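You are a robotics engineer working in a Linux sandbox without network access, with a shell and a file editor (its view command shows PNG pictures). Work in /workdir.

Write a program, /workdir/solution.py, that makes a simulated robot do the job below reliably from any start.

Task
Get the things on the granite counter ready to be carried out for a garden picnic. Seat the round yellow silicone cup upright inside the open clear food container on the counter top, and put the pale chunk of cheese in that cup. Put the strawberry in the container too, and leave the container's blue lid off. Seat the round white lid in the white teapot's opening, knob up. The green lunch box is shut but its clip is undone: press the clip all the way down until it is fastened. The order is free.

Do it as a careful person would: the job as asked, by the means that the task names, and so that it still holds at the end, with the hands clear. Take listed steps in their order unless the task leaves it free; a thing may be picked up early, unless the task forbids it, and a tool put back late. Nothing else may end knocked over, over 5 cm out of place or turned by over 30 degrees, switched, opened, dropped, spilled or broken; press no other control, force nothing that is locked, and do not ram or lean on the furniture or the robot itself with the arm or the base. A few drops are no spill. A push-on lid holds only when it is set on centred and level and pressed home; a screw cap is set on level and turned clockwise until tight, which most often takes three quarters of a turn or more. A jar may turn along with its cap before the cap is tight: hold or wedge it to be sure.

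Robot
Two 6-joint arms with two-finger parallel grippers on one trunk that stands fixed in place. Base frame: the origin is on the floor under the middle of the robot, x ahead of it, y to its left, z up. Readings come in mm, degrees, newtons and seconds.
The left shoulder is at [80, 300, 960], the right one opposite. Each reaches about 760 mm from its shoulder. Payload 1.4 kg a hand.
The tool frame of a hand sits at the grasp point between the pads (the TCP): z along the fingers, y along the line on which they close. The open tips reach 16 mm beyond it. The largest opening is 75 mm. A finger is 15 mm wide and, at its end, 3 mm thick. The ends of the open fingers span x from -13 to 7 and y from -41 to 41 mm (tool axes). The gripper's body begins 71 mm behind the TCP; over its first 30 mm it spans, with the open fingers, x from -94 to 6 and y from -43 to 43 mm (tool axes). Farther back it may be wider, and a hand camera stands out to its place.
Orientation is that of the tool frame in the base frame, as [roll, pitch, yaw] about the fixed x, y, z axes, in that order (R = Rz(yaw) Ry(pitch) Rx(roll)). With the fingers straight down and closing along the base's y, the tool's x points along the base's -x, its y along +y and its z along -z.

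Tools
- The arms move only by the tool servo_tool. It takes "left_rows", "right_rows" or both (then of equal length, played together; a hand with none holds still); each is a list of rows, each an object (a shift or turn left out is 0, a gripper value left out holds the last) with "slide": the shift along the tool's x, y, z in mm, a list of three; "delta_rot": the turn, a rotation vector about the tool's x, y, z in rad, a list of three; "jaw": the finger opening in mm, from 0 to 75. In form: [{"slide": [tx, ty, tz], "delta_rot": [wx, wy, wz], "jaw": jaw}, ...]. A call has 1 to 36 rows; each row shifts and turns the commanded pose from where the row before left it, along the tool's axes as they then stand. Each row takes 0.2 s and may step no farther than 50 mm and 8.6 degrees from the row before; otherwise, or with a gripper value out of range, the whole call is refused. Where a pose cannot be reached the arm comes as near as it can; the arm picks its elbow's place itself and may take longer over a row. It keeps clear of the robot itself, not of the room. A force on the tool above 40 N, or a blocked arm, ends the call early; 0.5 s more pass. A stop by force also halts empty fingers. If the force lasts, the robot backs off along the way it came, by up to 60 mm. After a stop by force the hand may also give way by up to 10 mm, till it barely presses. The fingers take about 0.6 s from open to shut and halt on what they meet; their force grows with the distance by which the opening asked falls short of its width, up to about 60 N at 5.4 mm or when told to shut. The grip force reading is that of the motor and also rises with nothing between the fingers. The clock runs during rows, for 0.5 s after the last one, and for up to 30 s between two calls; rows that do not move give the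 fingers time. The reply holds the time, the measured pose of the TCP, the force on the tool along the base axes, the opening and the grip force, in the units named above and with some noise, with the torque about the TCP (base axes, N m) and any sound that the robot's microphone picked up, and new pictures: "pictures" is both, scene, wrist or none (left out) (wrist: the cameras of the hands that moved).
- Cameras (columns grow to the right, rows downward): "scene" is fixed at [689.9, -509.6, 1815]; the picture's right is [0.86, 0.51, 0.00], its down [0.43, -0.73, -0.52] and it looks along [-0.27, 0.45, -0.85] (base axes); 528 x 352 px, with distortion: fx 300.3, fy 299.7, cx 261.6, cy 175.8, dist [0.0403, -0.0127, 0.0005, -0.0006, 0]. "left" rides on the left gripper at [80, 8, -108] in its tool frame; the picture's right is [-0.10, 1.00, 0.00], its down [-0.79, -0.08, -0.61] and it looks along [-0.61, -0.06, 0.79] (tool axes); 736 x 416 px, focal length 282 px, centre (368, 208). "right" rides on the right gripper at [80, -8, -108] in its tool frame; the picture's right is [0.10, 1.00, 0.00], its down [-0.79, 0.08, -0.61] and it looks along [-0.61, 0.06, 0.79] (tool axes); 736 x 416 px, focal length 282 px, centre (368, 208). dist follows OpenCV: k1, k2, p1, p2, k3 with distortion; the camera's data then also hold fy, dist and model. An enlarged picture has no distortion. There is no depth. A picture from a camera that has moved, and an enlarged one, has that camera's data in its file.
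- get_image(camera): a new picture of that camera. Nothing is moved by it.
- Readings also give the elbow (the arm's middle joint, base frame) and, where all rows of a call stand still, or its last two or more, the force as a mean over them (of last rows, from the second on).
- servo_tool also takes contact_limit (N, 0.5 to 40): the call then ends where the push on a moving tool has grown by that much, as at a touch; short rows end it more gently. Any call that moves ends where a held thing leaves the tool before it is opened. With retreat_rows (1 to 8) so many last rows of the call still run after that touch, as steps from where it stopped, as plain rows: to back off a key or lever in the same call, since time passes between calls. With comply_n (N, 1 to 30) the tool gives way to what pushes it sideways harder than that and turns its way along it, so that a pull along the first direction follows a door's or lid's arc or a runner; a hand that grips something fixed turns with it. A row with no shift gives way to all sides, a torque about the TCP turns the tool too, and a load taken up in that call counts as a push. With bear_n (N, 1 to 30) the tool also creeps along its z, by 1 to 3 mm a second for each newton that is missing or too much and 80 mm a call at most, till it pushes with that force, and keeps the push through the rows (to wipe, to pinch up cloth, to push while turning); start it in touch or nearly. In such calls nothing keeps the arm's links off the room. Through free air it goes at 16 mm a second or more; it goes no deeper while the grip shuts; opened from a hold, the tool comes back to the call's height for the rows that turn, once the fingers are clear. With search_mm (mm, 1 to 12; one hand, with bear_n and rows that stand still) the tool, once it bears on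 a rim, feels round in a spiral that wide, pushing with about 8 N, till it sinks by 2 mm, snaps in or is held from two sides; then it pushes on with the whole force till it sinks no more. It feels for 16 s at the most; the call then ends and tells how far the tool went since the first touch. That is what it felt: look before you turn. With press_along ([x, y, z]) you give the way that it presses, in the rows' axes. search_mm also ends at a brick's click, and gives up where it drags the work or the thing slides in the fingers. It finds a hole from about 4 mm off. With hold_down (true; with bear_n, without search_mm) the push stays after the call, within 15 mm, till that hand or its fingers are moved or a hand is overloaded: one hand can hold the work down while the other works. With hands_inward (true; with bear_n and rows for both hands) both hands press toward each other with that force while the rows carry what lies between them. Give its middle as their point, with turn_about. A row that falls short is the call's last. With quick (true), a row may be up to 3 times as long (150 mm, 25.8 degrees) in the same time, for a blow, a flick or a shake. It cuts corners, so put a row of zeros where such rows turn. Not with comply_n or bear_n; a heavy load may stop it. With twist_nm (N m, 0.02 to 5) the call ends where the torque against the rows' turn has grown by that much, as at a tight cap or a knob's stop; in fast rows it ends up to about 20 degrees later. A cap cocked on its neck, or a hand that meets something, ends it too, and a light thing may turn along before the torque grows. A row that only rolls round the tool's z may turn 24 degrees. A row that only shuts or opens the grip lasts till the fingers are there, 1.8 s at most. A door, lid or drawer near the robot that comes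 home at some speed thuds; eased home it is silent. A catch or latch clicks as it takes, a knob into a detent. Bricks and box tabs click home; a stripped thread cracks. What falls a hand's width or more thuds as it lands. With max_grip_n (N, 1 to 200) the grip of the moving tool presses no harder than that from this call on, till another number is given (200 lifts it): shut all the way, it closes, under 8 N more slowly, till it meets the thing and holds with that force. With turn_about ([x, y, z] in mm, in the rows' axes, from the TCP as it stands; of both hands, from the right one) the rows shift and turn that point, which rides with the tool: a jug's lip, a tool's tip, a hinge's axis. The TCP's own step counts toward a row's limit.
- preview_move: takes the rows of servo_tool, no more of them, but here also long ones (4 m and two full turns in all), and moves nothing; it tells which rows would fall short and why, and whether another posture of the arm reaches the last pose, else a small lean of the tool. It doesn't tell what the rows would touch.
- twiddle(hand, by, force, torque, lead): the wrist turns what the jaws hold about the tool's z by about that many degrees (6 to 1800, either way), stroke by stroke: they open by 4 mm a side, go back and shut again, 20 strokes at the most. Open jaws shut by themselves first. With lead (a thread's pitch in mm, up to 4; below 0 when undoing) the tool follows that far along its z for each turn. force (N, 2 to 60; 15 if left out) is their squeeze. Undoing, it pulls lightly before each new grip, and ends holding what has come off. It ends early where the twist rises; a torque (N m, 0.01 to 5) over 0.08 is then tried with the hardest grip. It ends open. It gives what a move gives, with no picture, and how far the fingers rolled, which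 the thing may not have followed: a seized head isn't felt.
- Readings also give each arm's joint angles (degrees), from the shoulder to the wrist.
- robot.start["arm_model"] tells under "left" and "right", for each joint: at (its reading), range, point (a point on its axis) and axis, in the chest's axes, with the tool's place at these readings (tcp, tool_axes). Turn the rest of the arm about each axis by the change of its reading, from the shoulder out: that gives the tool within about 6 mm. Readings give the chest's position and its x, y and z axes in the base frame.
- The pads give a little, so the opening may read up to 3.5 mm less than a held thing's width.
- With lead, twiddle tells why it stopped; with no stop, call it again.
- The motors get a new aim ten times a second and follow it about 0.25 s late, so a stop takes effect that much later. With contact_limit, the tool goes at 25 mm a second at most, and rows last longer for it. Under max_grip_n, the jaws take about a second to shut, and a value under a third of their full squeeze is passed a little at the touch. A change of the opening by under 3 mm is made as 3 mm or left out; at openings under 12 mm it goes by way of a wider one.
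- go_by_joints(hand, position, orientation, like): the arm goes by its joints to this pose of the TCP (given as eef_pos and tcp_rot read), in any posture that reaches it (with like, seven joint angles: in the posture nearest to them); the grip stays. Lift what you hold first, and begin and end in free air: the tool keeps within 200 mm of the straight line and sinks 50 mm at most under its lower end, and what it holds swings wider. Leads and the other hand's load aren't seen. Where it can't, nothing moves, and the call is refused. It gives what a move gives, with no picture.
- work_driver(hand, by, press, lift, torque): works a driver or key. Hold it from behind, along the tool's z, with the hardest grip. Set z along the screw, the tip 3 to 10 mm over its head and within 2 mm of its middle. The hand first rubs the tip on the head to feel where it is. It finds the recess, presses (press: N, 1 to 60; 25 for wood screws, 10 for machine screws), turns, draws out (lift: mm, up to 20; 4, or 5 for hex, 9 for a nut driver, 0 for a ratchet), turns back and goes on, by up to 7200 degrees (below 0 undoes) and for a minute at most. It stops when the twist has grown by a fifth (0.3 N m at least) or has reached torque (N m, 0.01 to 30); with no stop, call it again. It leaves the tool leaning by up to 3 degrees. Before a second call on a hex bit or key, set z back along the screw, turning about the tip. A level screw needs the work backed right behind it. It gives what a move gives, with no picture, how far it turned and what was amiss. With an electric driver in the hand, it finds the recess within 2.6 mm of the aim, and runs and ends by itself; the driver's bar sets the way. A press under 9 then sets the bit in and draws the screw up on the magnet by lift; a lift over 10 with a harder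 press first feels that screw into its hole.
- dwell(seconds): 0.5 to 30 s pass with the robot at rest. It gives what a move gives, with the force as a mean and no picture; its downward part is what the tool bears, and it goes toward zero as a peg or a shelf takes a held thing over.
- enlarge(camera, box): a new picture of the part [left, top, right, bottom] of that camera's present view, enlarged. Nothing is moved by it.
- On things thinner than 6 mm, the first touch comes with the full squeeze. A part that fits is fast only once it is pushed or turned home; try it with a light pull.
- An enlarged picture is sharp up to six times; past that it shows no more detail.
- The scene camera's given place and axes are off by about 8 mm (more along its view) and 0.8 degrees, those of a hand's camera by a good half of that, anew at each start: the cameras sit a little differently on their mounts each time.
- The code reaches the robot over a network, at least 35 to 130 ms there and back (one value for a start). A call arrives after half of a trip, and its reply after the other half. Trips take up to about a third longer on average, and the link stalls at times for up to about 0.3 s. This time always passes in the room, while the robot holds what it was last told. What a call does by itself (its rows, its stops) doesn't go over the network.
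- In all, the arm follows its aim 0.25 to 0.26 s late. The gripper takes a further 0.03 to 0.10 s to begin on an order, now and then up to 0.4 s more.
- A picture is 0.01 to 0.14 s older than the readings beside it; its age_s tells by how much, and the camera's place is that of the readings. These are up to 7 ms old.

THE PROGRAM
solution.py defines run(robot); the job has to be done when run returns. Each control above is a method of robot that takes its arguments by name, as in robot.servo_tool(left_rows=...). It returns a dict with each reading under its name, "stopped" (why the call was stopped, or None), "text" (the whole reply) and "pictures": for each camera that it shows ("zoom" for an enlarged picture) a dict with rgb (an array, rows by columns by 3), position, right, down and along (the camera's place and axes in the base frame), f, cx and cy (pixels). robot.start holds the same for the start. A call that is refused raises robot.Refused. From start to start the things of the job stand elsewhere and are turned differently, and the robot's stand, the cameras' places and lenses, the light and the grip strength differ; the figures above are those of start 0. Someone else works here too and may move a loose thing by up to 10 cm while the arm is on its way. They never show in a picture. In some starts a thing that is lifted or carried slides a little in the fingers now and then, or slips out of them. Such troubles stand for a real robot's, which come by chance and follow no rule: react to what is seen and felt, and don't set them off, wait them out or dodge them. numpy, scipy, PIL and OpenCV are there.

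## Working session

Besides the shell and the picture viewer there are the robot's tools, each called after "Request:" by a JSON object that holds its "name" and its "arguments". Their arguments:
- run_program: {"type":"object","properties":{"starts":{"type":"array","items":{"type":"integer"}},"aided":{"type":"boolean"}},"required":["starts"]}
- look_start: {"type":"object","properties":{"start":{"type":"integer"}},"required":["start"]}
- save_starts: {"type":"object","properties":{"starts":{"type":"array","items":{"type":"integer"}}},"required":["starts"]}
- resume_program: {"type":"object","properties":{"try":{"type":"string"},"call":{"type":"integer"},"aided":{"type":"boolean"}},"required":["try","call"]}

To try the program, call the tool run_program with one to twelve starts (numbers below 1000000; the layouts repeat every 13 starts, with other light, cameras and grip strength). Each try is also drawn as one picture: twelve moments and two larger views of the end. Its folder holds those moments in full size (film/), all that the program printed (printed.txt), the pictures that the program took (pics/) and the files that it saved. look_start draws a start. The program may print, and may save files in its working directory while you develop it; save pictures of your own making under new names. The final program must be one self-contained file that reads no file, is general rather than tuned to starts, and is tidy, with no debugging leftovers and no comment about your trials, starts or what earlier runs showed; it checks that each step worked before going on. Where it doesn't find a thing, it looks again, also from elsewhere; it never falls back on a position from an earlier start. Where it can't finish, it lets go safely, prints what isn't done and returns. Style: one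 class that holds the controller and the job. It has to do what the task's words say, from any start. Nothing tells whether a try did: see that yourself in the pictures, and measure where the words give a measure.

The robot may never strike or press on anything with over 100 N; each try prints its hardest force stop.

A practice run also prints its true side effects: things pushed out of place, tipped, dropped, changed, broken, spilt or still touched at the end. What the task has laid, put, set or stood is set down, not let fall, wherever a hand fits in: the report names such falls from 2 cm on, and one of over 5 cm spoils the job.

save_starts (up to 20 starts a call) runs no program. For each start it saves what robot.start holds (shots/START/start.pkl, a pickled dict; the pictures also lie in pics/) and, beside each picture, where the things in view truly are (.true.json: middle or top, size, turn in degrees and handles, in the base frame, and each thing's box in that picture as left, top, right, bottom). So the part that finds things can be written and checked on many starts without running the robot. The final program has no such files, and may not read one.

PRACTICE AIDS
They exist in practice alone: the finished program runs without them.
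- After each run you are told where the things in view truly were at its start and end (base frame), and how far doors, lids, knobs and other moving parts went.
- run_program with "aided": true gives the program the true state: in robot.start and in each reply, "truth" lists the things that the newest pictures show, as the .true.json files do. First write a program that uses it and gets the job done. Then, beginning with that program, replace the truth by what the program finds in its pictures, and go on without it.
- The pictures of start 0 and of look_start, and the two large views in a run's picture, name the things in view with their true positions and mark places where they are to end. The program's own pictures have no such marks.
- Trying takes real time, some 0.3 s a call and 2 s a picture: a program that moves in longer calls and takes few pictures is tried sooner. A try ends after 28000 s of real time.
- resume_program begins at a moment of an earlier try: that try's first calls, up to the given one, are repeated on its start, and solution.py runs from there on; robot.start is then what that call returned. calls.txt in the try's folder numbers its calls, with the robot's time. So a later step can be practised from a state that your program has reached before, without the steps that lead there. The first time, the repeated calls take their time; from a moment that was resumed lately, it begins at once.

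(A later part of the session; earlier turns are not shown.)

```bash
cd /workdir; sed -n 330,760p dev/core.py
```

```text
                return False
        return True

    @staticmethod
    def rows(places, axes, jaw=None):
        """The steps from each of these poses to the next."""
        rows = [{'slide': (R0.T @ (p - p0)).tolist(), 'delta_rot': np.radians(unspin(R0.T @ R)).tolist()}
                for p0, R0, p, R in zip(places, axes, places[1:], axes[1:])]
        if jaw is not None:
            rows[0]['jaw'] = float(jaw)
        return rows

    def follow(self, hand, places, axes, jaw=None):
        """Take the tool from where it is read through these poses, and let it come to rest."""
        p, R = self.reading(hand)
        return self.play(hand, self.rows([p, *places], [R, *axes], jaw) + [{}] * min(len(places) // 3, 4))

    def line(self, hand, p, R=None, step=20):
        """Move straight to a true pose."""
        for _ in range(3):
            p0, R0 = self.pose(hand)
            w = np.zeros(3) if R is None else unspin(R0.T @ R)
            count = int(max(norm(p - p0) / step, norm(w) / 5)) + 1
            t = np.arange(1, count + 1)[:, None] / count
            if self.follow(hand, *self.order_for(hand, p0 + (p - p0) * t, R0 @ spin(w * t))):
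                break

    def reach(self, hand, p, R, within):
        """Move by the joints to a true pose, and mend what their friction leaves of the way."""
        for _ in range(2):
            here, axes = self.pose(hand)
            if norm(here - p) > 8 or norm(unspin(axes.T @ R)) > 2:
                self.swing(hand, self.slack(hand, p, R)[0], 18)
        if self.mend(hand, p, within) > within + 8:
            raise Trouble('the hand did not get to its place')

    def mend(self, hand, p, within, give=np.inf):
        """Bring the tool to a true place with the wrist at rest; gives how far off it stays.

        Where it stays `give` mm behind on its way down, something bears it, and the push is taken back.
        """
        behind = []
        for i in range(12):
            way = p - self.pose(hand)[0]
            if norm(way * [1, 1, .6]) < within * (1 + i / 12):
                break
            if sum(behind[1:]) > give:
                self.shift(hand, sum(behind) * UP, 2)
                break
            self.shift(hand, way, 3)
            behind.append(self.pose(hand)[0][2] - p[2])
        return norm(p - self.pose(hand)[0])

    def lift(self, hand, way):
        """Raise the tool by the swing and the shoulder alone, so that it does not stray as the other joints reverse."""
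        p = self.pose(hand)[0] + way
        for _ in range(3):
            way = p - self.pose(hand)[0]
            if way[2] > 6:
                self.shift(hand, way, 2)

    def shift(self, hand, way, count):
        """Ask so many of the first joints for a short move of the tool."""
        q = self.posture(hand)
        p = bent_pose(hand, q + .1 * np.eye(count + 1, 6, -1), self.errors[hand])[0]
        J = (p[1:] - p[0]) / .1
        q[:count] += np.linalg.solve(J @ J.T + .3 * np.eye(count), J @ way)
        self.swing(hand, q, 6 if way[2] < 0 else 12)

    @staticmethod
    def between(hand, q0, q1, step=32):
        """Postures from q0 to q1 in steps that one row can make."""
        p, R = links(hand, np.linspace(q0, q1, 21))[4:]
        count = 20 * max(norm(np.diff(p, axis=0)).max(), norm(unspin(flip(R[:-1]) @ R[1:])).max() * 4.6) / step
        return np.linspace(q0, q1, int(count) + 2)[1:]

    def swing(self, hand, q, step=32, jaw=None):
        """Move by the joints to a posture."""
        return self.follow(hand, *links(hand, self.between(hand, self.posture(hand), q, step))[4:], jaw)

    def jaws(self, hand, opening, **options):
        return self.play(hand, [{'jaw': float(opening)}, {}, {}, {}], **options)

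    @staticmethod
    def mirrored(hand, q):
        s = SIDE[hand]
        return np.array(q, float) * [s, 1, 1, 1, s, s]

    # -------------------------------------------------------------- planning

    def slack(self, hand, p, R):
        """The postures for true poses, and how far (mm or degrees) they are from the arm's limits."""
        q, spare = joints(hand, *self.order_for(hand, p, R))
        limits = np.stack([spare - 6, 88 - abs(q[..., 3]), 85 - abs(q[..., 4]), 116 - abs(q[..., 5]), 160 - q[..., 2], q[..., 1] + 40])
        return q, limits.min(0)

    def hand_balls(self, hand):
        """Points in the tool frame that outline the shut fingers, and balls (x, y, z, r) that fill the rest of the hand."""
        z = np.r_[16:-40:-4, -40:-63:-7]
        thick, back = np.interp(z, FINGER_Z, FINGER_THICK), np.interp(z, BACK_Z, BACK_X)
        fingers = np.vstack([np.c_[x, side * (y + .01), z] for side in (1, -1)
                             for x, y in ((6.5 + 0 * z, 0 * z), (6.5 + 0 * z, thick), (back, 0 * z), (back, thick / 2 + 1.5))])
        origin, C = self.mount[hand]
        camera = (origin + [80, 8 * SIDE[hand], -108]) / 2 - 15 * C[:, 2]
        body = [(x, y, z, 14) for x in (-6, -30, -55, -80) for y in (-31, 0, 31) for z in (-72, -92)]
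        body += [(-44, 0, z, 36) for z in (-125, -150, -175)]
        body += [(*camera + C @ [x, y, z], 3) for x in (-12, 12) for y in (-12, 12) for z in (-12, 0, 12)]
        body += [(*(camera * t + np.array([0, 0, -115]) * (1 - t)), 8) for t in (0, .2, .4, .6)]
        return fingers, np.array(body)

    def room(self, points, skip=()):
        """The distance of points from the counter, the cabinet over it and the things."""
        ahead, over = self.edge - points[..., 0], points[..., 2] - TOP
        room = np.hypot(np.maximum(ahead, 0), np.maximum(over, 0)) + np.minimum(np.maximum(ahead, over), 0)
        room = np.minimum(room + 30 * ('counter' in skip), np.maximum(ahead + 280, 430 - over))
        for name, at in self.at.items():
            if name not in skip:
                offset = points - at[:3]
                near = np.einsum('...i,...i', offset, offset) < (THINGS[name].extent + 60) ** 2
                room[near] = np.minimum(room[near], distance_to(THINGS[name], offset[near] @ axes_of(at)))
        return room

    def clearance(self, hand, p, R, gap, gripped=()):
        """How far the fingers, and how far the rest of the arm, keep off everything at true poses."""
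        fingers, body = self.hand_balls(hand)
        _, elbow, wrist = links(hand, joints(hand, p, R)[0])[:3]
        arm = wrist[..., None, :] + (elbow - wrist)[..., None, :] * np.linspace(0, .8, 6)[:, None]
        spread = np.sign(fingers[:, 1:2]) * (R[..., 1] * np.reshape(gap, (-1, 1)) / 2).reshape(p.shape)[..., None, :]
        near = self.room(fingers @ flip(R) + p[..., None, :] + spread, gripped).min(-1)
        far = (self.room(body[:, :3] @ flip(R) + p[..., None, :]) - body[:, 3]).min(-1)
        return near, np.minimum(far, self.room(arm).min(-1) - 42)

    def risk(self, hand, p, R, gap, out, gripped):
        """How tight it is for the hand to be at these poses and to leave them along `out`."""
        q, slack = self.slack(hand, p, R)
        risk = np.where(slack > 0, 6 * np.exp(-slack.clip(0) / 6) + (q[:, 4] / 60) ** 2 + (q[:, 5] / 120) ** 2, np.inf)
        risk += (tilt_of(R) / 70 - .3) ** 2
        for height in (0, 25):
            within = np.flatnonzero(risk < 100)
            for i in np.array_split(within, len(within) // 1000 + 1):
                if len(i):
                    fingers, body = self.clearance(hand, p[i] + height * out[i], R[i], gap[i], (gripped, 'counter'))
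                    risk[i] += (8 * np.exp(-fingers / 2.5) + 8 * np.exp(-body / 6)) / (1 + height / 10)
        return risk

    def stances(self, hand, name, pinch, poses, play):
        """The tool's poses for each pinch of a thing at each of these poses, and their risks."""
        A = axes_of(poses)
        p, R, out = placed(pinch.p, poses), A[:, None] @ pinch.R, pinch.out @ flip(A)
        gap = np.tile(pinch.width + play, len(A))
        risk = self.risk(hand, p.reshape(-1, 3), R.reshape(-1, 3, 3), gap, out.reshape(-1, 3), name)
        return SimpleNamespace(p=p, R=R, out=out, risk=risk.reshape(len(A), -1))

    def own_risk(self, name, poses):
        """How near a thing comes to the others on its way down to these poses."""
        points = placed(THINGS[name].rough, poses)
        room = np.minimum(*(self.room(points + height * UP, (name, 'counter')).min(1) for height in (8, 18)))
        return 6 * np.exp(-room / 2.5)

    def raised(self, hand, p, R, height, back=0.0, lean=45):
        """A pose so much higher and back along the fingers, tilted (by `lean` at most) or drawn in as the reach needs it."""
        p = p + height * UP - back * R[:, 2]
        outward = np.r_[(p - SHOULDER[hand])[:2], 0]
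        outward /= norm(outward)
        extra, inward = (g.ravel() for g in np.meshgrid(np.arange(0, lean + 1, 1.5), np.arange(0, 181, 10)))
        places, axes = p - inward[:, None] * outward, spin(extra[:, None] * np.cross(outward, UP)) @ R
        slack = self.slack(hand, places, axes)[1]
        best = np.argmin(extra + inward + 100 * np.maximum(5 - slack, 0))
        return places[best], axes[best]

    def nodded(self, hand, p, R, height):
        """The pose so much higher from which the shoulder alone brings the tool down to the given one."""
        q = self.slack(hand, p, R)[0]
        q[1] -= np.degrees(height / (norm((p - SHOULDER[hand])[:2]) - HUB))
        return bent_pose(hand, q, self.errors[hand])

    def hover(self, hand, p, R, height):
        """A pose over and before the given one from which the camera sees both the work and the granite."""
        axis = np.cross(UP, R[:, 2])
        axis /= norm(axis) + 1e-9
        back = np.clip(2.5 * (tilt_of(R) - 30), 0, 50) * np.cross(axis, UP)
        return self.raised(hand, p - back, spin(max(tilt_of(R) - 42, 0) * axis) @ R, height, lean=3)

    def sighted(self, hand):
        """Whether the hand points down enough for its camera to see the counter."""
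        return tilt_of(self.pose(hand)[1]) < 62

    def way_to(self, hand, q, gap):
        """The postures along the first of some ways to q that keeps well clear of everything."""
        q0 = self.posture(hand)
        ends = [bent_pose(hand, end, self.errors[hand]) for end in (q0, q)]
        ways = [[q]]
        for height in (30, 60, 110, 170):
            first, last = (self.slack(hand, *self.raised(hand, *end, height, height / 4))[0] for end in ends)
            ways += [[first, q], [last, q], [first, last, q]]
        ways.append([first, np.r_[first[0], -5, 70, 80, 0, first[5] / 2], np.r_[last[0], -5, 70, 80, 0, last[5] / 2], last, q])
        tried = []
        for way in ways:
            path = np.vstack([self.between(hand, a, b) for a, b in zip([q0] + way, way)])
            p, R = bent_pose(hand, np.vstack([q0, path]), self.errors[hand])
            room = np.minimum(*self.clearance(hand, p, R, gap))
            if self.held and self.held.hand == hand:
                load = THINGS[self.held.name].rough @ self.held.axes.T + self.held.place
                room = np.minimum(room, self.room(load @ flip(R) + p[:, None]).min(1))
            wanted = np.minimum(25, np.minimum(room[0] + norm(p - p[0]) / 5, room[-1] + norm(p - p[-1]) / 5) - 3)
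            tried.append(((wanted - room).max(), path))
            if tried[-1][0] <= 0:
                break
        return min(tried, key=lambda way: way[0])[1]

    def travel(self, hand, q, jaw=None):
        """Go to a posture round all that is in the way."""
        for _ in range(2):
            if self.follow(hand, *links(hand, self.way_to(hand, q, max(self.gap(hand), jaw or 0)))[4:], jaw=jaw):
                return
        raise Trouble('the arm did not get to its place')

    def park(self, hand):
        if abs(self.posture(hand) - self.mirrored(hand, PARK)).max() > 12:
            self.travel(hand, self.mirrored(hand, PARK))

    def go(self, hand, p, R, jaw=None):
        """Travel to a true pose, with the other arm out of the way."""
        self.park(OTHER[hand])
        self.travel(hand, self.slack(hand, p, R)[0], jaw)

    def vantage(self, target, distance, steep, used=()):
        """A hand, a free pose from which its camera sees a spot, and its heading there, unlike those used."""
        heading, dip, away, roll = (g.ravel() for g in np.meshgrid(
            np.arange(-105, 106, 15), steep + np.arange(-20, 11, 5), distance * np.array([.8, 1, 1.25]), np.arange(-105, 106, 15)))
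        gaze = aimed(heading, 90 - dip, roll)
        R = gaze @ turn(1, 20)
        cost = ((dip - steep) / 10) ** 2 + (5 * np.log(away / distance)) ** 2 + 10 * (dip < 5)
        for other in used:
            cost += 8 * np.exp(-((heading - other) / 40) ** 2)
        choices = []
        for hand in SIDE:
            p = target - away[:, None] * gaze[:, :, 2] - R @ self.mount[hand][0]
            q, slack = self.slack(hand, p, R)
            own = cost + (norm(q - self.posture(hand)) / 130) ** 2 + 4 * np.exp(-slack.clip(-50) / 5) + 1e3 * (p[:, 0] < 250)
            best = np.argsort(own)[:200]
            room = np.minimum(*self.clearance(hand, p[best], R[best], self.gap(hand)))
            own[best] += np.maximum(25 - room, 0) + 30 * bool(self.held and self.held.hand == hand)
            i = best[own[best].argmin()]
            choices.append((own[i], hand, p[i], R[i], heading[i]))
        return min(choices, key=lambda choice: choice[0])[1:]

    # ------------------------------------------------- knowing where the hands are

    def snap(self, hand):
        return self.robot.get_image(camera=hand)['pictures'][hand]

    def calibrate(self, hand, shots):
        """Find the camera's seat on the hand from the fingers' edges in (picture, opening) shots."""
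        picture = shots[0][0]
        C = spin(unspin(self.reading(hand)[1].T @ np.c_[picture['right'], picture['down'], picture['along']]))
        origin, centre = np.array([80, 8 * SIDE[hand], -108.0]), np.array([picture['cx'], picture['cy']]) - .5

        def pixels(points, shift, twist=(0, 0, 0)):
            d = ((points - origin) @ C - shift) @ spin(twist)
            return d[..., :2] / d[..., 2:] * picture['f'] + centre

        z, x = np.linspace(14, -45, 30), np.linspace(-4, -40, 20)
        outlines = []
        for shot, gap in shots:
            outer = np.c_[np.full(30, 6.3), gap / 2 + np.interp(z, FINGER_Z, FINGER_THICK), z]
            inner = np.c_[x, gap / 2 - .7 - .052 * x, np.interp(x, BACK_X, BACK_Z)]
            tip = np.array([[6.5, gap / 2 + .8, 16], [6.5, gap / 2 + 1.2, 16]])
            points, normals = [], []
            for side in (1, -1):
                for curve, outward in ((outer, side), (inner, -side), (tip, 0)):
                    points.append(curve * [1, side, 1])
                    n = np.gradient(pixels(points[-1], 0), axis=0)[:, ::-1] * [1, -1]
                    normals.append(n / norm(n)[:, None] * np.sign(n[:, :1]) * outward if outward else [[0, -1]] * 2)
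            outlines.append((np.vstack(points), np.vstack(normals), blur(np.sqrt(shot['rgb'].max(2) * 1.0), .7)))
        across = np.arange(-12, 12.1, .6)
        shifts = np.stack(np.meshgrid(across, across, np.arange(-24, 25, 1.5)), -1).reshape(-1, 41, 1, 3)
        scores = np.zeros(shifts.shape[:2])
        for points, n, grey in outlines:
            u = pixels(points[::2], shifts).reshape(len(shifts), -1, 2)
            step = 2 * np.tile(n[::2], (41, 1))
            scores += np.clip(sample(grey, u + step) - sample(grey, u - step), -1, 2).reshape(len(shifts), 41, -1).mean(2)
        seat = np.r_[shifts.reshape(-1, 3)[scores.argmax()], 0, 0, 0]
        for reach in (4, 2, 2):
            t, seen = np.arange(-reach, reach + .01, .1), []
            for points, n, grey in outlines:
                u = pixels(points, seat[:3], seat[3:])[:, None] + n[:, None] * t[:, None]
                rise = sample(grey ** 2, u + .7 * n[:, None]) - sample(grey ** 2, u - .7 * n[:, None])
                i = rise.argmax(1)
                ok = (rise.max(1) > 8) & (i > 0) & (i < len(t) - 1)
                seen.append((points[ok], u[ok, i[ok]], n[ok]))
            points, u, n = map(np.vstack, zip(*seen))
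            seat = optimize.least_squares(
                lambda s: np.r_[((pixels(points, s[:3], s[3:]) - u) * n).sum(1), s[:3] / 8, s[3:] / .6],
                seat, loss='soft_l1', f_scale=.4).x
        self.mount[hand] = origin + C @ seat[:3], C @ spin(seat[3:])

    def view_of(self, hand, picture):
        """A hand camera's picture with the camera's likely pose and the hand masked out."""
        p, R = self.pose(hand)
        origin, C = self.mount[hand]
        K = np.array([[picture['f'], 0, picture['cx'] - .5], [0, picture['f'], picture['cy'] - .5], [0, 0, 1]])
        view = SimpleNamespace(hand=hand, q=self.posture(hand) - self.lag[hand], rgb=picture['rgb'], K=K,
                               p=p + R @ origin, C=R @ C, sure=False)
        g = self.gap(hand) / 2
        finger = np.array([[7, g - 1, 17], [7, g + 3, 17], [-5, g - 1, 16], [7, g + 24, -46], [7, g + 24, -62],
                           [-40, g + 24, -62], [-70, g, -55], [-22, g - 1, 2], [7, g, -62]])
        body = np.array([[7, -50, -53], [7, 50, -53], [-60, 50, -110], [-60, -50, -110]])
        free = np.full(view.rgb.shape[:2], 255, np.uint8)
        for part in (finger, finger * [1, -1, 1], body):
            cv2.fillConvexPoly(free, cv2.convexHull(project(view, part @ R.T + p).astype(np.int32)), 0)
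        view.free = cv2.erode(free, np.ones((5, 5), np.uint8))
        view.grey = np.log(view.rgb.mean(2, dtype=np.float32) + 10)
        return view

    @staticmethod
    def flatten(view, image, grid, size, height=0.0):
        """A picture drawn as a map of a level plane, and the mm that one of its pixels covers there."""
        H = plane_to_picture(view, height) @ grid
        flat = cv2.warpPerspective(image, H, size, flags=cv2.WARP_INVERSE_MAP | cv2.INTER_LINEAR,
                                   borderMode=cv2.BORDER_REPLICATE)
        free = cv2.warpPerspective(view.free, H, size, flags=cv2.WARP_INVERSE_MAP) > 0
        dx = (grid[0, 0] * np.arange(size[0]) + grid[0, 2] - view.p[0]).astype(np.float32)
        dy = (grid[1, 1] * np.arange(size[1]) + grid[1, 2] - view.p[1]).astype(np.float32)[:, None]
        drop = max(view.p[2] - TOP - height, 1e-3)
        depth = dx * view.C[0, 2] + dy * view.C[1, 2] - drop * view.C[2, 2]
        grain = depth * np.sqrt(dx * dx + dy * dy + drop ** 2) / drop / view.K[0, 0]
        return flat, np.where(free & (depth > 20), grain, 1e6)

    def speckle(self, view):
        """The granite's pattern as this view shows it from above, and its weight."""
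        flat, grain = self.flatten(view, view.grey, FINE, FINE_SIZE)
        flat = blur(flat, .7) - blur(flat, 4)
        usable = grain < 5
        return (flat / (np.sqrt(blur(flat * flat, 5)) + .02) * usable).astype(np.float32), \
            (usable / (1 + grain ** 2)).astype(np.float32)

    @staticmethod
    def match(first, second, search, most=150):
        """Places on two maps of the granite that show the same spot."""
        half, s = 12, int(search / FINE[0, 0])
        shared = ((first[1] > 0) & (second[1] > 0)).astype(np.uint8)
        shared = cv2.erode(shared, np.ones((2 * half + 1,) * 2, np.uint8), borderValue=0)
        step = int(np.clip(np.sqrt(shared.sum() / most), 7, 20))
        padded, found = np.pad(second[0], s), []
        for j, i in np.argwhere(shared[::step, ::step]) * step:
            c = cv2.matchTemplate(padded[j - half:j + half + 2 * s + 1, i - half:i + half + 2 * s + 1],
                                  first[0][j - half:j + half + 1, i - half:i + half + 1], cv2.TM_CCOEFF_NORMED)
            _, best, _, (x, y) = cv2.minMaxLoc(c)
            if best > .5 and 0 < x < 2 * s and 0 < y < 2 * s:
                peak_x, peak_y = 2 * best - c[y, x - 1] - c[y, x + 1], 2 * best - c[y - 1, x] - c[y + 1, x]
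                if min(peak_x, peak_y) > .04:
                    found.append([i, j, i + x - s + (c[y, x + 1] - c[y, x - 1]) / 2 / peak_x,
                                  j + y - s + (c[y + 1, x] - c[y - 1, x]) / 2 / peak_y])
        if len(found) < 10:
            return None
        a, b = mapped(FINE, np.array(found)[:, :2]), mapped(FINE, np.array(found)[:, 2:])
        H, agree = cv2.findHomography(a, b, cv2.RANSAC, 2.5, maxIters=5000)
        return None if H is None or agree.sum() < 10 else (a[agree[:, 0] > 0], b[agree[:, 0] > 0])

    def knit(self, views):
        """Move the views' poses till all of them show one and the same counter top."""
        expected = [(view.p, view.C) for view in views]
        pull = np.array([1 / 8] * 3 + [1 / 3] * 3) ** 2
        for search in (60, 25, 5):
            maps, ties = [self.speckle(view) for view in views], []
            for i in range(len(views)):
                for j in range(i):
                    pair = self.match(maps[i], maps[j], search)
                    if pair:
                        ties.append((i, j, mapped(plane_to_picture(views[i]), pair[0]),
                                     mapped(plane_to_picture(views[j]), pair[1])))
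            for slack in (5, 5, 5, 1, 1, 1):
                Hs = [[plane_to_picture(view, 0, nudge) for nudge in np.vstack([np.zeros(6), np.eye(6) * .01])]
                      for view in views]
                A = np.diag(np.tile(pull, len(views)))
                b = -np.concatenate([pull * np.r_[view.p - p, unspin(view.C @ C.T)] for view, (p, C) in zip(views, expected)])
                for i, j, u, w in ties:
                    steps = [Hs[j][0] @ np.linalg.inv(H) for H in Hs[i]] + [H @ np.linalg.inv(Hs[i][0]) for H in Hs[j][1:]]
                    miss = np.array([np.c_[mapped(H, u) - w, mapped(np.linalg.inv(H), w) - u] for H in steps])
                    miss /= 1.5 * np.sqrt(1 + (norm(miss[0])[:, None] / slack) ** 2)
                    J = (miss[1:] - miss[0]).reshape(12, -1) / .01
                    own = np.r_[6 * i:6 * i + 6, 6 * j:6 * j + 6]
                    A[np.ix_(own, own)] += J @ J.T
                    b[own] -= J @ miss[0].ravel()
                for view, nudge in zip(views, np.linalg.solve(A, b).reshape(-1, 6)):
                    view.p, view.C = view.p + nudge[:3], spin(nudge[3:]) @ view.C
        for k, view in enumerate(views):
            view.granite = np.vstack([np.zeros((0, 2))] + [tie[2 + tie[:2].index(k)] for tie in ties if k in tie[:2]])
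            view.sure = len(view.granite) >= 40
            view.doubt = np.diag([.3] * 3 + [.08] * 3) ** 2

    def arm_misfit(self, hand, errors, fixes, scale=1.0):
        """How far the camera poses that were seen lie from those of the arm's model."""
        p, R = bent_pose(hand, np.array([fix.q for fix in fixes]), errors)
        origin, C = self.mount[hand]
        pivot = np.array([500, 0, TOP])
        seen = (np.array([fix.p for fix in fixes]) - pivot) * scale + pivot
        miss = np.c_[p + R @ origin - seen, unspin(R @ C @ flip(np.array([fix.C for fix in fixes])))]
        return np.r_[np.concatenate([fix.weight @ m for fix, m in zip(fixes, miss)]), errors / ARM_SPREAD]

    @staticmethod
    def weighed(view, roughness):
        doubt = view.doubt + np.diag([roughness] * 3 + [roughness / 4] * 3) ** 2
        return SimpleNamespace(q=view.q, p=view.p, C=view.C, doubt=view.doubt,
                               weight=np.linalg.inv(np.linalg.cholesky(doubt)))

    def map_counter(self, views):
        """From the survey's views: the granite's map, the arms' errors and the counter's front edge."""
        self.knit(views)
        views = [view for view in views if view.sure]
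        for hand in SIDE:
            self.fixes[hand] = [self.weighed(view, .7) for view in views if view.hand == hand]
            if len(self.fixes[hand]) < 2:
                raise Trouble('the counter top was not recognised')
        n = len(ARM_SPREAD)
        x = optimize.least_squares(
            lambda x: np.r_[self.arm_misfit('left', x[:n], self.fixes['left'], 1 + x[-1] / 100),
                            self.arm_misfit('right', x[n:-1], self.fixes['right'], 1 + x[-1] / 100), x[-1] / .5],
            np.zeros(2 * n + 1)).x
        self.errors = {'left': x[:n], 'right': x[n:-1]}
        for item in views + self.fixes['left'] + self.fixes['right']:
            item.p = item.p + (item.p - [500, 0, TOP]) * x[-1] / 100
        maps = [self.speckle(view) for view in views]
        agree, count = 0, 1e-6
        for i, (pattern, weight) in enumerate(maps):
            self.add_to_map(pattern, weight)
            for other, other_weight in maps[:i]:
                agree = agree + (pattern * other * weight * other_weight).sum(0)
                count = count + (weight * other_weight).sum(0)
        agree = agree / (count + 1)
```

```bash
cd /workdir; sed -n 760,1200p dev/core.py
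```

```text
        agree = agree / (count + 1)
        self.edge = FINE[0, 2] + FINE[0, 0] * np.argmin(np.cumsum(agree[:240] - np.percentile(agree[:300], 80) / 2))
        for view in views:
            self.add_cues(view)
        return views

    def add_to_map(self, pattern, weight):
        weight = np.minimum(weight, .5) ** 2
        self.texture = (self.texture * self.cover + pattern * weight) / (self.cover + weight + 1e-9)
        self.cover = self.cover + weight

    def register(self, view):
        """Fix a view's pose against the granite's map."""
        p0, C0 = view.p, view.C
        cover = self.cover * (FINE[0, 0] * np.arange(FINE_SIZE[0]) + FINE[0, 2] > self.edge)
        for rise in (0, -8, 8, -16):
            view.p, view.C = p0 + rise * UP, C0
            for search, least in ((45, 10), (12, 15), (5, 20)):
                pair = self.match(self.speckle(view), (self.texture, cover), search, 400)
                if pair is None or len(pair[0]) < least:
                    break
                view.granite = mapped(plane_to_picture(view), pair[0])
                view.p, view.C = p0, C0
                fit = optimize.least_squares(
                    lambda x: np.r_[(mapped(np.linalg.inv(plane_to_picture(view, 0, x)), view.granite) - pair[1]).ravel() / .6,
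                                    x[:3] / 5, x[3:] / 1.5], np.zeros(6), loss='soft_l1')
                view.p, view.C = p0 + fit.x[:3], spin(fit.x[3:]) @ C0
            else:
                if norm(fit.x[:3]) < 30 and norm(fit.x[3:]) < 6:
                    view.doubt, view.sure = 2 * np.linalg.inv(fit.jac.T @ fit.jac), True
                    return
        view.p, view.C = p0, C0

    def look(self, hand):
        """Take a picture, and learn from it where the hand truly is; if that is far off, it may still be settling."""
        for again in (False, True):
            view = self.view_of(hand, self.snap(hand))
            expected = view.p
            if view.p[2] > TOP + 25:
                self.register(view)
            if again or norm(view.p - expected) < 4:
                break
            self.play(hand, [{}] * 6)
        if view.sure:
            fixes = self.fixes[hand][-24:] + [self.weighed(view, .1)]
            self.errors[hand] = optimize.least_squares(lambda x: self.arm_misfit(hand, x, fixes), self.errors[hand]).x
            self.fixes[hand].append(self.weighed(view, .7))
        self.add_cues(view)
        return view

    # -------------------------------------------------------- finding the things

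    def add_cues(self, view):
        """Colour cues against the granite's own colour, and where each thing's colour shows."""
        if view.sure:
            self.white[view.hand] = np.median(sample(np.log(blur(view.rgb, 4) + 8), view.granite[None, :3000])[0], 0)
        level = np.log(blur(view.rgb, .7) + 8) - self.white[view.hand]
        r, g, b = np.moveaxis(np.exp(level), 2, 0)
        warm, gold, light = level[..., 0] - level[..., 1], level[..., 1] - level[..., 2], level.mean(2)
        pale, cool = gold - 1.15 * warm, -warm - gold
        if view.sure:
            cool = cool - self.light_on_granite(view, cool)
        view.cues = {'cool': cool / .15, 'pale': ramp(pale, -.3, .25) * 2.75 - 1.25 * ramp(pale, .4, .7),
                     'yellow': ramp(gold - abs(warm - .2), .2, 1) + ramp(r + g - 2 * b, -.5, .6), 'red': warm / .7,
                     'green': (2.15 * g - b - 1.15 * r) / .55}
        coloured = cv2.morphologyEx(((abs(pale) > .13) | (cool > .45)).astype(np.uint8), cv2.MORPH_OPEN, np.ones((2, 2)))
        leafy = ((warm < -.08) & (gold > .2)).astype(np.uint8)
        view.clear = {cue: view.free for cue in view.cues}
        for cue, other in (('cool', coloured), ('red', leafy)):
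            view.clear[cue] = view.free * (1 - cv2.dilate(other, np.ones((3, 3))))
        grey = ramp(cool, .03, .13) * (1 - coloured)
        view.shows = {
            'box': ramp(-warm, .03, .12) * ramp(gold, .15, .35),
            'cup': ramp(gold, .55, .85) * ramp(-abs(warm - .2), -.4, -.25),
            'berry': ramp(warm, .2, .45) * ramp(warm - gold, .1, .3),
            'cheese': ramp(pale, .08, .16) * ramp(-pale, -.5, -.38) * ramp(warm, -.14, -.08),
            'teapot': grey * ramp(light, -.4, 0), 'lid': grey * ramp(light, 0, .2), 'container': grey}

    @staticmethod
    def light_on_granite(view, tint):
        """The smooth part of a tint that comes from the light, judged at the spots known to be granite."""
        H = plane_to_picture(view)
        spots, values = mapped(np.linalg.inv(H), view.granite), sample(blur(tint, 3), view.granite[None])[0]
        low, high = np.percentile(spots, (2, 98), axis=0)

        def terms(places):
            x, y = np.moveaxis((np.clip(places, low, high) - (low + high) / 2) / 200, -1, 0)
            return np.stack([np.ones_like(x), x, y, x * x, x * y, y * y], -1)

        A, weight = terms(spots), np.ones(len(spots))
        for _ in range(8):
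            field = np.linalg.solve((A.T * weight) @ A + .3 * np.eye(6), (A.T * weight) @ values)
            miss = values - A @ field
            weight = 1 / (1 + (miss / np.where(miss > 0, .02, .05)) ** 2)
        return cv2.warpPerspective((terms(CELLS) @ field).astype(np.float32), H @ COARSE, tint.shape[::-1],
                                   borderMode=cv2.BORDER_REPLICATE)

    def evidence(self, views, name, heights):
        """A map of how much of a thing's colour the views show at these heights."""
        total, count = 0, .5
        for view in views:
            for height in heights:
                flat, grain = self.flatten(view, blur(view.shows[name], 1.2), COARSE, COARSE_SIZE, height)
                total, count = total + flat * (grain < 14) / len(heights), count + (grain < 14) / len(heights)
        return (total / count).astype(np.float32)

    def likely_places(self, views, name, near=None, within=130):
        """The places, best first, where a blob of the thing's colour and size stands."""
        thing = THINGS[name]
        x, y = CELLS[..., 0], CELLS[..., 1]
        r = np.hypot(*np.mgrid[-38:39, -38:39]) * COARSE[0, 0]
        disc, ring = r <= thing.radius, abs(r - 1.5 * thing.radius - 12) < 10
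        score = cv2.filter2D(self.evidence(views, name, thing.heights), -1, disc / disc.sum() - .7 * ring / ring.sum())
        allowed = x > self.edge + thing.radius / 2
        if near is not None:
            allowed &= np.hypot(x - near[0], y - near[1]) < within
        for other, at in self.at.items():
            if other != name and near is None and {name, other} not in [{'container', inner} for inner in CONTENTS]:
                allowed &= np.hypot(x - at[0], y - at[1]) > .7 * (THINGS[other].radius + thing.radius)
        peaks = allowed & (score > .08) & (score == ndimage.maximum_filter(score, 9))
        return np.c_[x[peaks], y[peaks]][np.argsort(-score[peaks])[:3]]

    @staticmethod
    def contour(view, points, most):
        """Spots along a hull's outline, each as a blend of two of its points, with their outward normals."""
        u = project(view, points)
        i = cv2.convexHull(u.astype(np.float32), returnPoints=False)[:, 0]
        j = np.roll(i, -1)
        side = u[j] - u[i]
        length = norm(side) + 1e-9
        start = np.r_[0, np.cumsum(length)]
        s = np.linspace(0, start[-1], int(np.clip(start[-1] / 3, 16, most)), endpoint=False)
        k = np.searchsorted(start, s, 'right') - 1
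        part = ((s - start[k]) / length[k])[:, None]
        return lambda p: p[i[k]] * (1 - part) + p[j[k]] * part, side[k, ::-1] * [1, -1] / length[k, None]

    def scan(self, views, name, place):
        """The pose near a rough place at which a thing's outline meets the strongest edges."""
        thing = THINGS[name]
        step = 2 + thing.radius / 15
        shifts = np.c_[np.mgrid[-6:7, -6:7].reshape(2, -1).T * step, np.zeros(169)]
        scores = np.zeros((len(thing.yaws), len(shifts)))
        for view in views:
            depth = (np.r_[place, TOP] - view.p) @ view.C[:, 2]
            if depth < thing.radius:
                continue
            across = max(1.5, step * view.K[0, 0] / depth)
            cue = blur(view.cues[thing.cue], across / 2)
            for score, yaw in zip(scores, thing.yaws):
                points = placed(thing.hull, standing(*place, yaw))
                spots, normal = self.contour(view, points, 48)
                u = project(view, spots(points) + shifts[:, None])
                inner, outer = u - across * normal, u + across * normal
                clear = np.minimum(*(sample(view.clear[thing.cue], w) for w in (inner, outer))) > 250
                score += (np.clip(sample(cue, inner) - sample(cue, outer), -.3, .7) * clear).mean(1)
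        k, i = np.unravel_index(scores.argmax(), scores.shape)
        return standing(*place + shifts[i, :2], thing.yaws[k])

    def hidden(self, view, name, spots):
        """Which spots of a thing lie behind other things."""
        way = view.p - spots
        rays = spots[:, None] + (way / norm(way)[:, None])[:, None] * np.arange(3, min(norm(way).min(), 180), 2)[:, None]
        return self.room(rays, (name, 'counter')).min(1, initial=1) < 0

    def outline(self, view, name, points, search):
        """Seek the edges of a thing's outline in a view, up to so many mm from where its hull's points put them."""
        cue = THINGS[name].cue
        depth = (points - view.p) @ view.C[:, 2]
        if depth.min() < 15:
            return None
        spots, normal = self.contour(view, points, 120)
        on = project(view, spots(points))
        reach = np.clip(np.ceil(search * view.K[0, 0] / depth.mean()), 2, 60)
        t = np.arange(-reach - 2, reach + 2.01, .5)
        probes = on[:, None] + normal[:, None] * t[:, None]
        windows = np.lib.stride_tricks.sliding_window_view
        clear = windows(sample(view.clear[cue], probes) > 250, 9, 1).all(2)
        clear &= ~self.hidden(view, name, spots(points))[:, None]
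        drop = windows(sample(view.cues[cue], probes), 9, 1) @ (np.array([.3, .6, 1, .8, 0, -.8, -1, -.6, -.3]) / 2.7) * clear
        t = t[4:-4]
        best = np.clip((drop * (1 - .3 * (t / reach) ** 2)).argmax(1), 1, len(t) - 2)
        a, b, c = (drop[np.arange(len(on)), best + d] for d in (-1, 0, 1))
        offset = t[best] + .25 * np.clip((c - a) / np.maximum(2 * b - a - c, 1e-6), -1, 1)
        weight = np.minimum(b / .6, 1) * (b >= np.maximum(a, c)) * (b > .2)
        return SimpleNamespace(view=view, spots=spots, normal=normal, edge=on + normal * offset[:, None],
                               weight=weight, open=clear[:, len(t) // 2],
                               near=abs(offset) < 1 + 1.2 * view.K[0, 0] / depth.mean())

    def fit(self, views, name, shape, count, searches):
        """Fit a thing's hull shape(x), whose `count` values scatter by 1 about 0, to its outlines.

        Gives x, the share of the outline that is borne out, and how much of it shows.
        """
        x = np.zeros(count)
        for search in searches + (3,):
            lines = [line for line in (self.outline(view, name, shape(x), search) for view in views)
                     if line and line.open.sum() > 3]
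            if not lines:
                return x, 0.0, 0.0

            def misfit(y):
                points = shape(y)
                return np.concatenate([
                    ((project(n.view, n.spots(points)) - n.edge) * n.normal).sum(1) * n.weight for n in lines] + [y])

            x = optimize.least_squares(misfit, x, loss='cauchy', f_scale=max(.7, search / 4), max_nfev=12).x
        support = sum((n.weight * n.near * n.open).sum() for n in lines) / sum(n.open.sum() for n in lines)
        return x, support, sum(n.open.mean() for n in lines)

    def refine(self, views, name, at, searches=(8, 4), rise=0, tilt=0):
        """A thing's pose near `at`, with so much freedom to rise and tilt, and how well its outline bears that out."""
        thing = THINGS[name]
        spread = np.array([30, 30, rise, tilt, tilt, 30 * thing.core.any()])
        loose = np.diag(spread)[spread > 0]
        x, support, shown = self.fit(views, name, lambda x: placed(thing.hull, at + x @ loose), len(loose), searches)
        return at + x @ loose, support * (shown > .3)

    def find(self, views, name, near=None):
        """Where a thing stands, or None, and how well its outline bears that out."""
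        rise = 0 if any(view.sure for view in views) else 10
        tries = [self.refine(views, name, near, rise=rise)] if near is not None else []
        if not tries or tries[0][1] < .55:
            for place in self.likely_places(views, name, near):
                at, support = self.refine(views, name, self.scan(views, name, place), (10, 5), rise)
                if near is None:
                    shares = [self.filled(view, name, at) for view in views if (at[:3] - view.p) @ view.C[:, 2] > 30]
                    tries.append((at, support * ramp(np.median([share for share in shares if share] or 0), .1, .4)))
                elif norm(at[:2] - near[:2]) > 8:
                    at[5] = near[5] + ((at[5] - near[5] + 90) % 180 - 90) * THINGS[name].core.any()
                    tries.append((at, support - .1))
        return max(tries, key=lambda fit: fit[1], default=(None, 0.0))

    def leaning_cup(self, views, at):
        """The pose near `at` that fits the cup best if it may lean any way."""
        starts = [at + np.r_[turn(2, heading)[:2, :2] @ [0, 5], 10, turn(2, heading)[:2, :2] @ [25, 0], 0] for heading in range(0, 360, 45)]
        return max((self.refine(views, 'cup', start, rise=6, tilt=10) for start in [at] + starts), key=lambda fit: fit[1])

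    @staticmethod
    def silhouette(view, name, at):
        """The pixels of a view that a thing at this pose covers."""
        area, points = np.zeros_like(view.free), placed(THINGS[name].hull, at)
        points = points[(points - view.p) @ view.C[:, 2] > 5]
        if len(points):
            cv2.fillConvexPoly(area, cv2.convexHull(project(view, points).astype(np.int32)), 1)
        return area > 0

    def filled(self, view, name, at):
        """The share of a thing's silhouette that shows its colour."""
        area = self.silhouette(view, name, at) & (view.free > 0)
        return view.shows[name][area].sum() / (area.sum() + 20)

    def beside(self, view, name, at):
        """A view in which no white thing's edges are sought where a thing at this pose shows."""
        clear = view.clear['cool'] * ~self.silhouette(view, name, at)
        return SimpleNamespace(**{**vars(view), 'clear': {**view.clear, 'cool': clear}})

    def teapot_yaw(self, views, at):
        """The heading of the teapot's handle."""
        yaws = np.arange(0, 360, 3.0)
        points = THINGS['teapot'].extras[:, :3] @ flip(turn(2, yaws)) + at[:3]
        total, count = 0, 1e-6
        for view in views:
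            u = project(view, points)
            seen = sample(view.free * ~self.silhouette(view, 'teapot', at), u) > 250
            total, count = total + (sample(view.shows['teapot'], u) - .4) * seen, count + seen
        turned = (yaws - self.at['teapot'][5] + 180) % 360 - 180 if 'teapot' in self.at else 0
        return yaws[np.argmax((total / (count + 1)).sum(1) - np.minimum((turned / 25) ** 2, 4))]

    def survey(self):
        """Raise the hands, learn the cameras' seats, map the counter and find everything on it."""
        views = []
        for hand in SIDE:
            p, _ = self.reading(hand)
            self.line(hand, np.array([300, p[1], 1010]), aimed(0, 5))
            self.swing(hand, self.mirrored(hand, PARK))
        for hand in SIDE:
            self.swing(hand, self.mirrored(hand, SURVEY[0]))
            shots = []
            for opening in (75, 36):
                self.jaws(hand, opening)
                shots.append((self.snap(hand), self.gap(hand)))
            self.calibrate(hand, shots)
            views.append(self.view_of(hand, shots[-1][0]))
            for posture in SURVEY[1:]:
                self.swing(hand, self.mirrored(hand, posture), jaw=12)
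                views.append(self.view_of(hand, self.snap(hand)))
            self.swing(hand, self.mirrored(hand, PARK))
        views = self.map_counter(views)
        for name in THINGS:
            at, support = self.find(views, name)
            if support > .3:
                self.note(name, at, views)

    def within(self, name, host):
        """Whether a thing's middle is over the hollow of another."""
        if name == host or name not in self.at or host not in self.at:
            return False
        thing, at = THINGS[host], self.at[host]
        offset = abs((self.at[name][:2] - at[:2]) @ turn(2, at[5])[:2, :2]) - thing.core
        return norm(offset.clip(0)) < {'container': 18, 'cup': 12, 'teapot': 55}.get(host, 0)

    @contextmanager
    def without(self, name):
        """Plan as if a thing had left its place with all that is in it."""
        everything = self.at
        self.at = {other: at for other, at in everything.items() if other != name and not self.within(other, name)}
        yield
        self.at = everything

    def outermost(self, name):
        return 'container' if self.within(name, 'container') else name

    def note(self, name, at, views=()):
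        """Take down where a thing is now; what is in the container has gone along, and may have shifted in it."""
        if name == 'container':
            for other in [other for other in CONTENTS if self.within(other, name)]:
                spun = (at[5] - self.at[name][5] + 90) % 180 - 90
                self.at[other][:3] = at[:3] + turn(2, spun) @ (self.at[other][:3] - self.at[name][:3])
                self.at[other][5] += spun
                if norm(at[:2] - self.at[name][:2]) > 8:
                    self.doubted.add(other)
        if name == 'teapot' and views and (name not in self.at or norm(at[:2] - self.at[name][:2]) > 8):
            at[5] = self.teapot_yaw(views, at)
        self.at[name] = at
        self.doubted.discard(name)

    def views_of(self, target, distance, steep):
        """More and more views of a spot, each from another side."""
        views, used = [], []
        for _ in range(3):
            hand, p, R, heading = self.vantage(target, distance, steep, used)
            self.go(hand, p, R)
            views.append(self.look(hand))
            used.append(heading)
            yield views

    def locate(self, name):
        """Find a thing anew: near where it was, from more and more sides, then all over the counter."""
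        if name in self.at:
            near = standing(*self.at[name][[0, 1, 5]], FLOOR * self.within(name, 'container'))
            for views in self.views_of(near[:3] + 25 * UP, 260, 55):
                at, support = self.find(views, name, near)
                self.debug('locate', name, at, support)
                if support > .5:
                    return self.note(name, at, views)
            del self.at[name]
        views = []
        for hand in SIDE:
            self.park(OTHER[hand])
            for posture in SURVEY:
                self.travel(hand, self.mirrored(hand, posture))
                views.append(self.look(hand))
        at, support = self.find(views, name)
        if support < .3:
            raise Trouble(f'the {name} was not found')
        self.note(name, at, views)

    def make_sure(self, *names):
        for name in names:
            if name in self.doubted or name not in self.at:
                self.locate(name)

    # ------------------------------------------------------ taking and putting

    def turnings(self, name, at, step=10):
        """The poses that a thing at `at` may be taken to have: any yaw, if it is round."""
        yaws = [at[5]] if THINGS[name].core.any() else range(0, 360, step)
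        return np.array([np.r_[at[:5], yaw] for yaw in yaws])

    def goals(self, name, count):
        """Poses at which a thing may be let go where the job wants it, and what speaks against each."""
        how = HANDLING[name]
        u = self.chance.uniform(-1, 1, (count, 6))
        local = np.mean(how.spots, 1) + np.ptp(how.spots, axis=1) * u[:, :3] / 2
        if name == 'berry':
            local[:, 0] = np.sign(local[:, 0]) * 16 + .6 * local[:, 0]
        poses = np.c_[placed(local, self.at[how.host]), u[:, 3:] * [how.lean, how.lean, 180]]
        poses[:, 2] += poses[:, 2] - placed(THINGS[name].hull, poses)[..., 2].min(1)
        cost = (local[:, 2] - how.spots[2][0]) / (4 if name == 'cup' else 10) + (u[:, 3:5] ** 2).sum(1) * how.lean / 15
        if how.host == 'container':
            cost += self.own_risk(name, poses)
        if name == 'cup' and 'berry' in self.at:
            cost += 3 * np.exp((42 - norm(poses[:, :2] - self.at['berry'][:2])) / 3)
        if name == 'berry':
            cost += self.crowding(poses)
        return poses[cost < cost.min() + 6], cost[cost < cost.min() + 6]

    def crowding(self, berries):
        """How hard the berry, at each of these poses, makes it to get the cup in beside it."""
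        if 'cup' not in self.at or self.within('cup', 'container'):
            return 0
        how = HANDLING['cup']
        cups, cost = self.goals('cup', 700)
        cost += np.min([self.stances(hand, 'cup', how.pinch, cups, how.narrow).risk.min(1) for hand in SIDE], 0).clip(0, 20)
        return (cost - cost.min() + 3 * np.exp((42 - norm(berries[:, None, :2] - cups[:, :2])) / 3)).min(1)

    def free_spots(self, name, yaws=(-180, 180), count=150):
        """Poses on the front part of the counter at which there is room for a thing."""
        low = [self.edge + THINGS[name].radius + 22, -400, TOP + 2, 0, 0, yaws[0]]
        poses = self.chance.uniform(low, [self.edge + 200, 400, TOP + 2, 0, 0, yaws[1]], (count, 6))
        return poses[self.room(placed(THINGS[name].rough, poses), (name, 'counter')).min(1) > 25]

    def plan(self, name, goals, cost, sliding=False):
        """The least risky hand and pinch to take a thing to one of these goals."""
        how, takes, plans = HANDLING[name], self.turnings(name, self.at[name]), []
        stages = [takes[0] + (goals - takes[0]) * part for part in (.25, .5, .75)] if sliding else []
        for hand in SIDE:
            take = self.stances(hand, name, how.pinch, takes, how.wide).risk
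            with self.without(name):
                put = self.stances(hand, name, how.pinch, goals, how.narrow).risk + np.reshape(cost, (-1, 1))
                for poses in stages:
                    put += self.stances(hand, name, how.pinch, poses, 0).risk / 2 + self.own_risk(name, poses)[:, None]
            risk = take.min(0) + put.min(0)
            k = risk.argmin()
            plans.append(SimpleNamespace(risk=risk[k], hand=hand, pinch=k, yaw=takes[take[:, k].argmin(), 5],
                                         goal=goals[put[:, k].argmin()]))
        return min(plans, key=lambda plan: plan.risk)

    def relay(self, name, goals, cost):
        """The risk of taking a thing to its goal in two legs, and the spot on the counter between them."""
        how, spots = HANDLING[name], self.free_spots(name)
        poses = np.vstack([self.turnings(name, spot, 20) for spot in spots])
        first, second = [], []
        for hand in SIDE:
            take = self.stances(hand, name, how.pinch, self.turnings(name, self.at[name]), how.wide).risk.min(0)
            put = (self.stances(hand, name, how.pinch, goals, how.narrow).risk + cost[:, None]).min(0)
            there = self.stances(hand, name, how.pinch, poses, how.wide).risk.reshape(len(spots), -1, len(put)).min(1)
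            first.append((take + there).min(1))
            second.append((there + put).min(1))
        risk = np.min(first, 0) + np.min(second, 0) + norm(spots[:, :2] - self.at[name][:2]) / 400
        return risk.min(), spots[risk.argmin()]

    def confirm(self, hand, name, at, trust):
        """The pose of a thing about to be gripped, as the hand's camera shows it; a shift under `trust` is followed."""
        view = self.look(hand)
        seen, support = self.find([view], name, at)
        self.debug('take', name, seen, support, at, view)
        if support > .4 and norm(seen[:2] - at[:2]) < trust:
            return seen
        if support > .5 and view.sure and norm(seen[:2] - at[:2]) < 12:
            return seen
```

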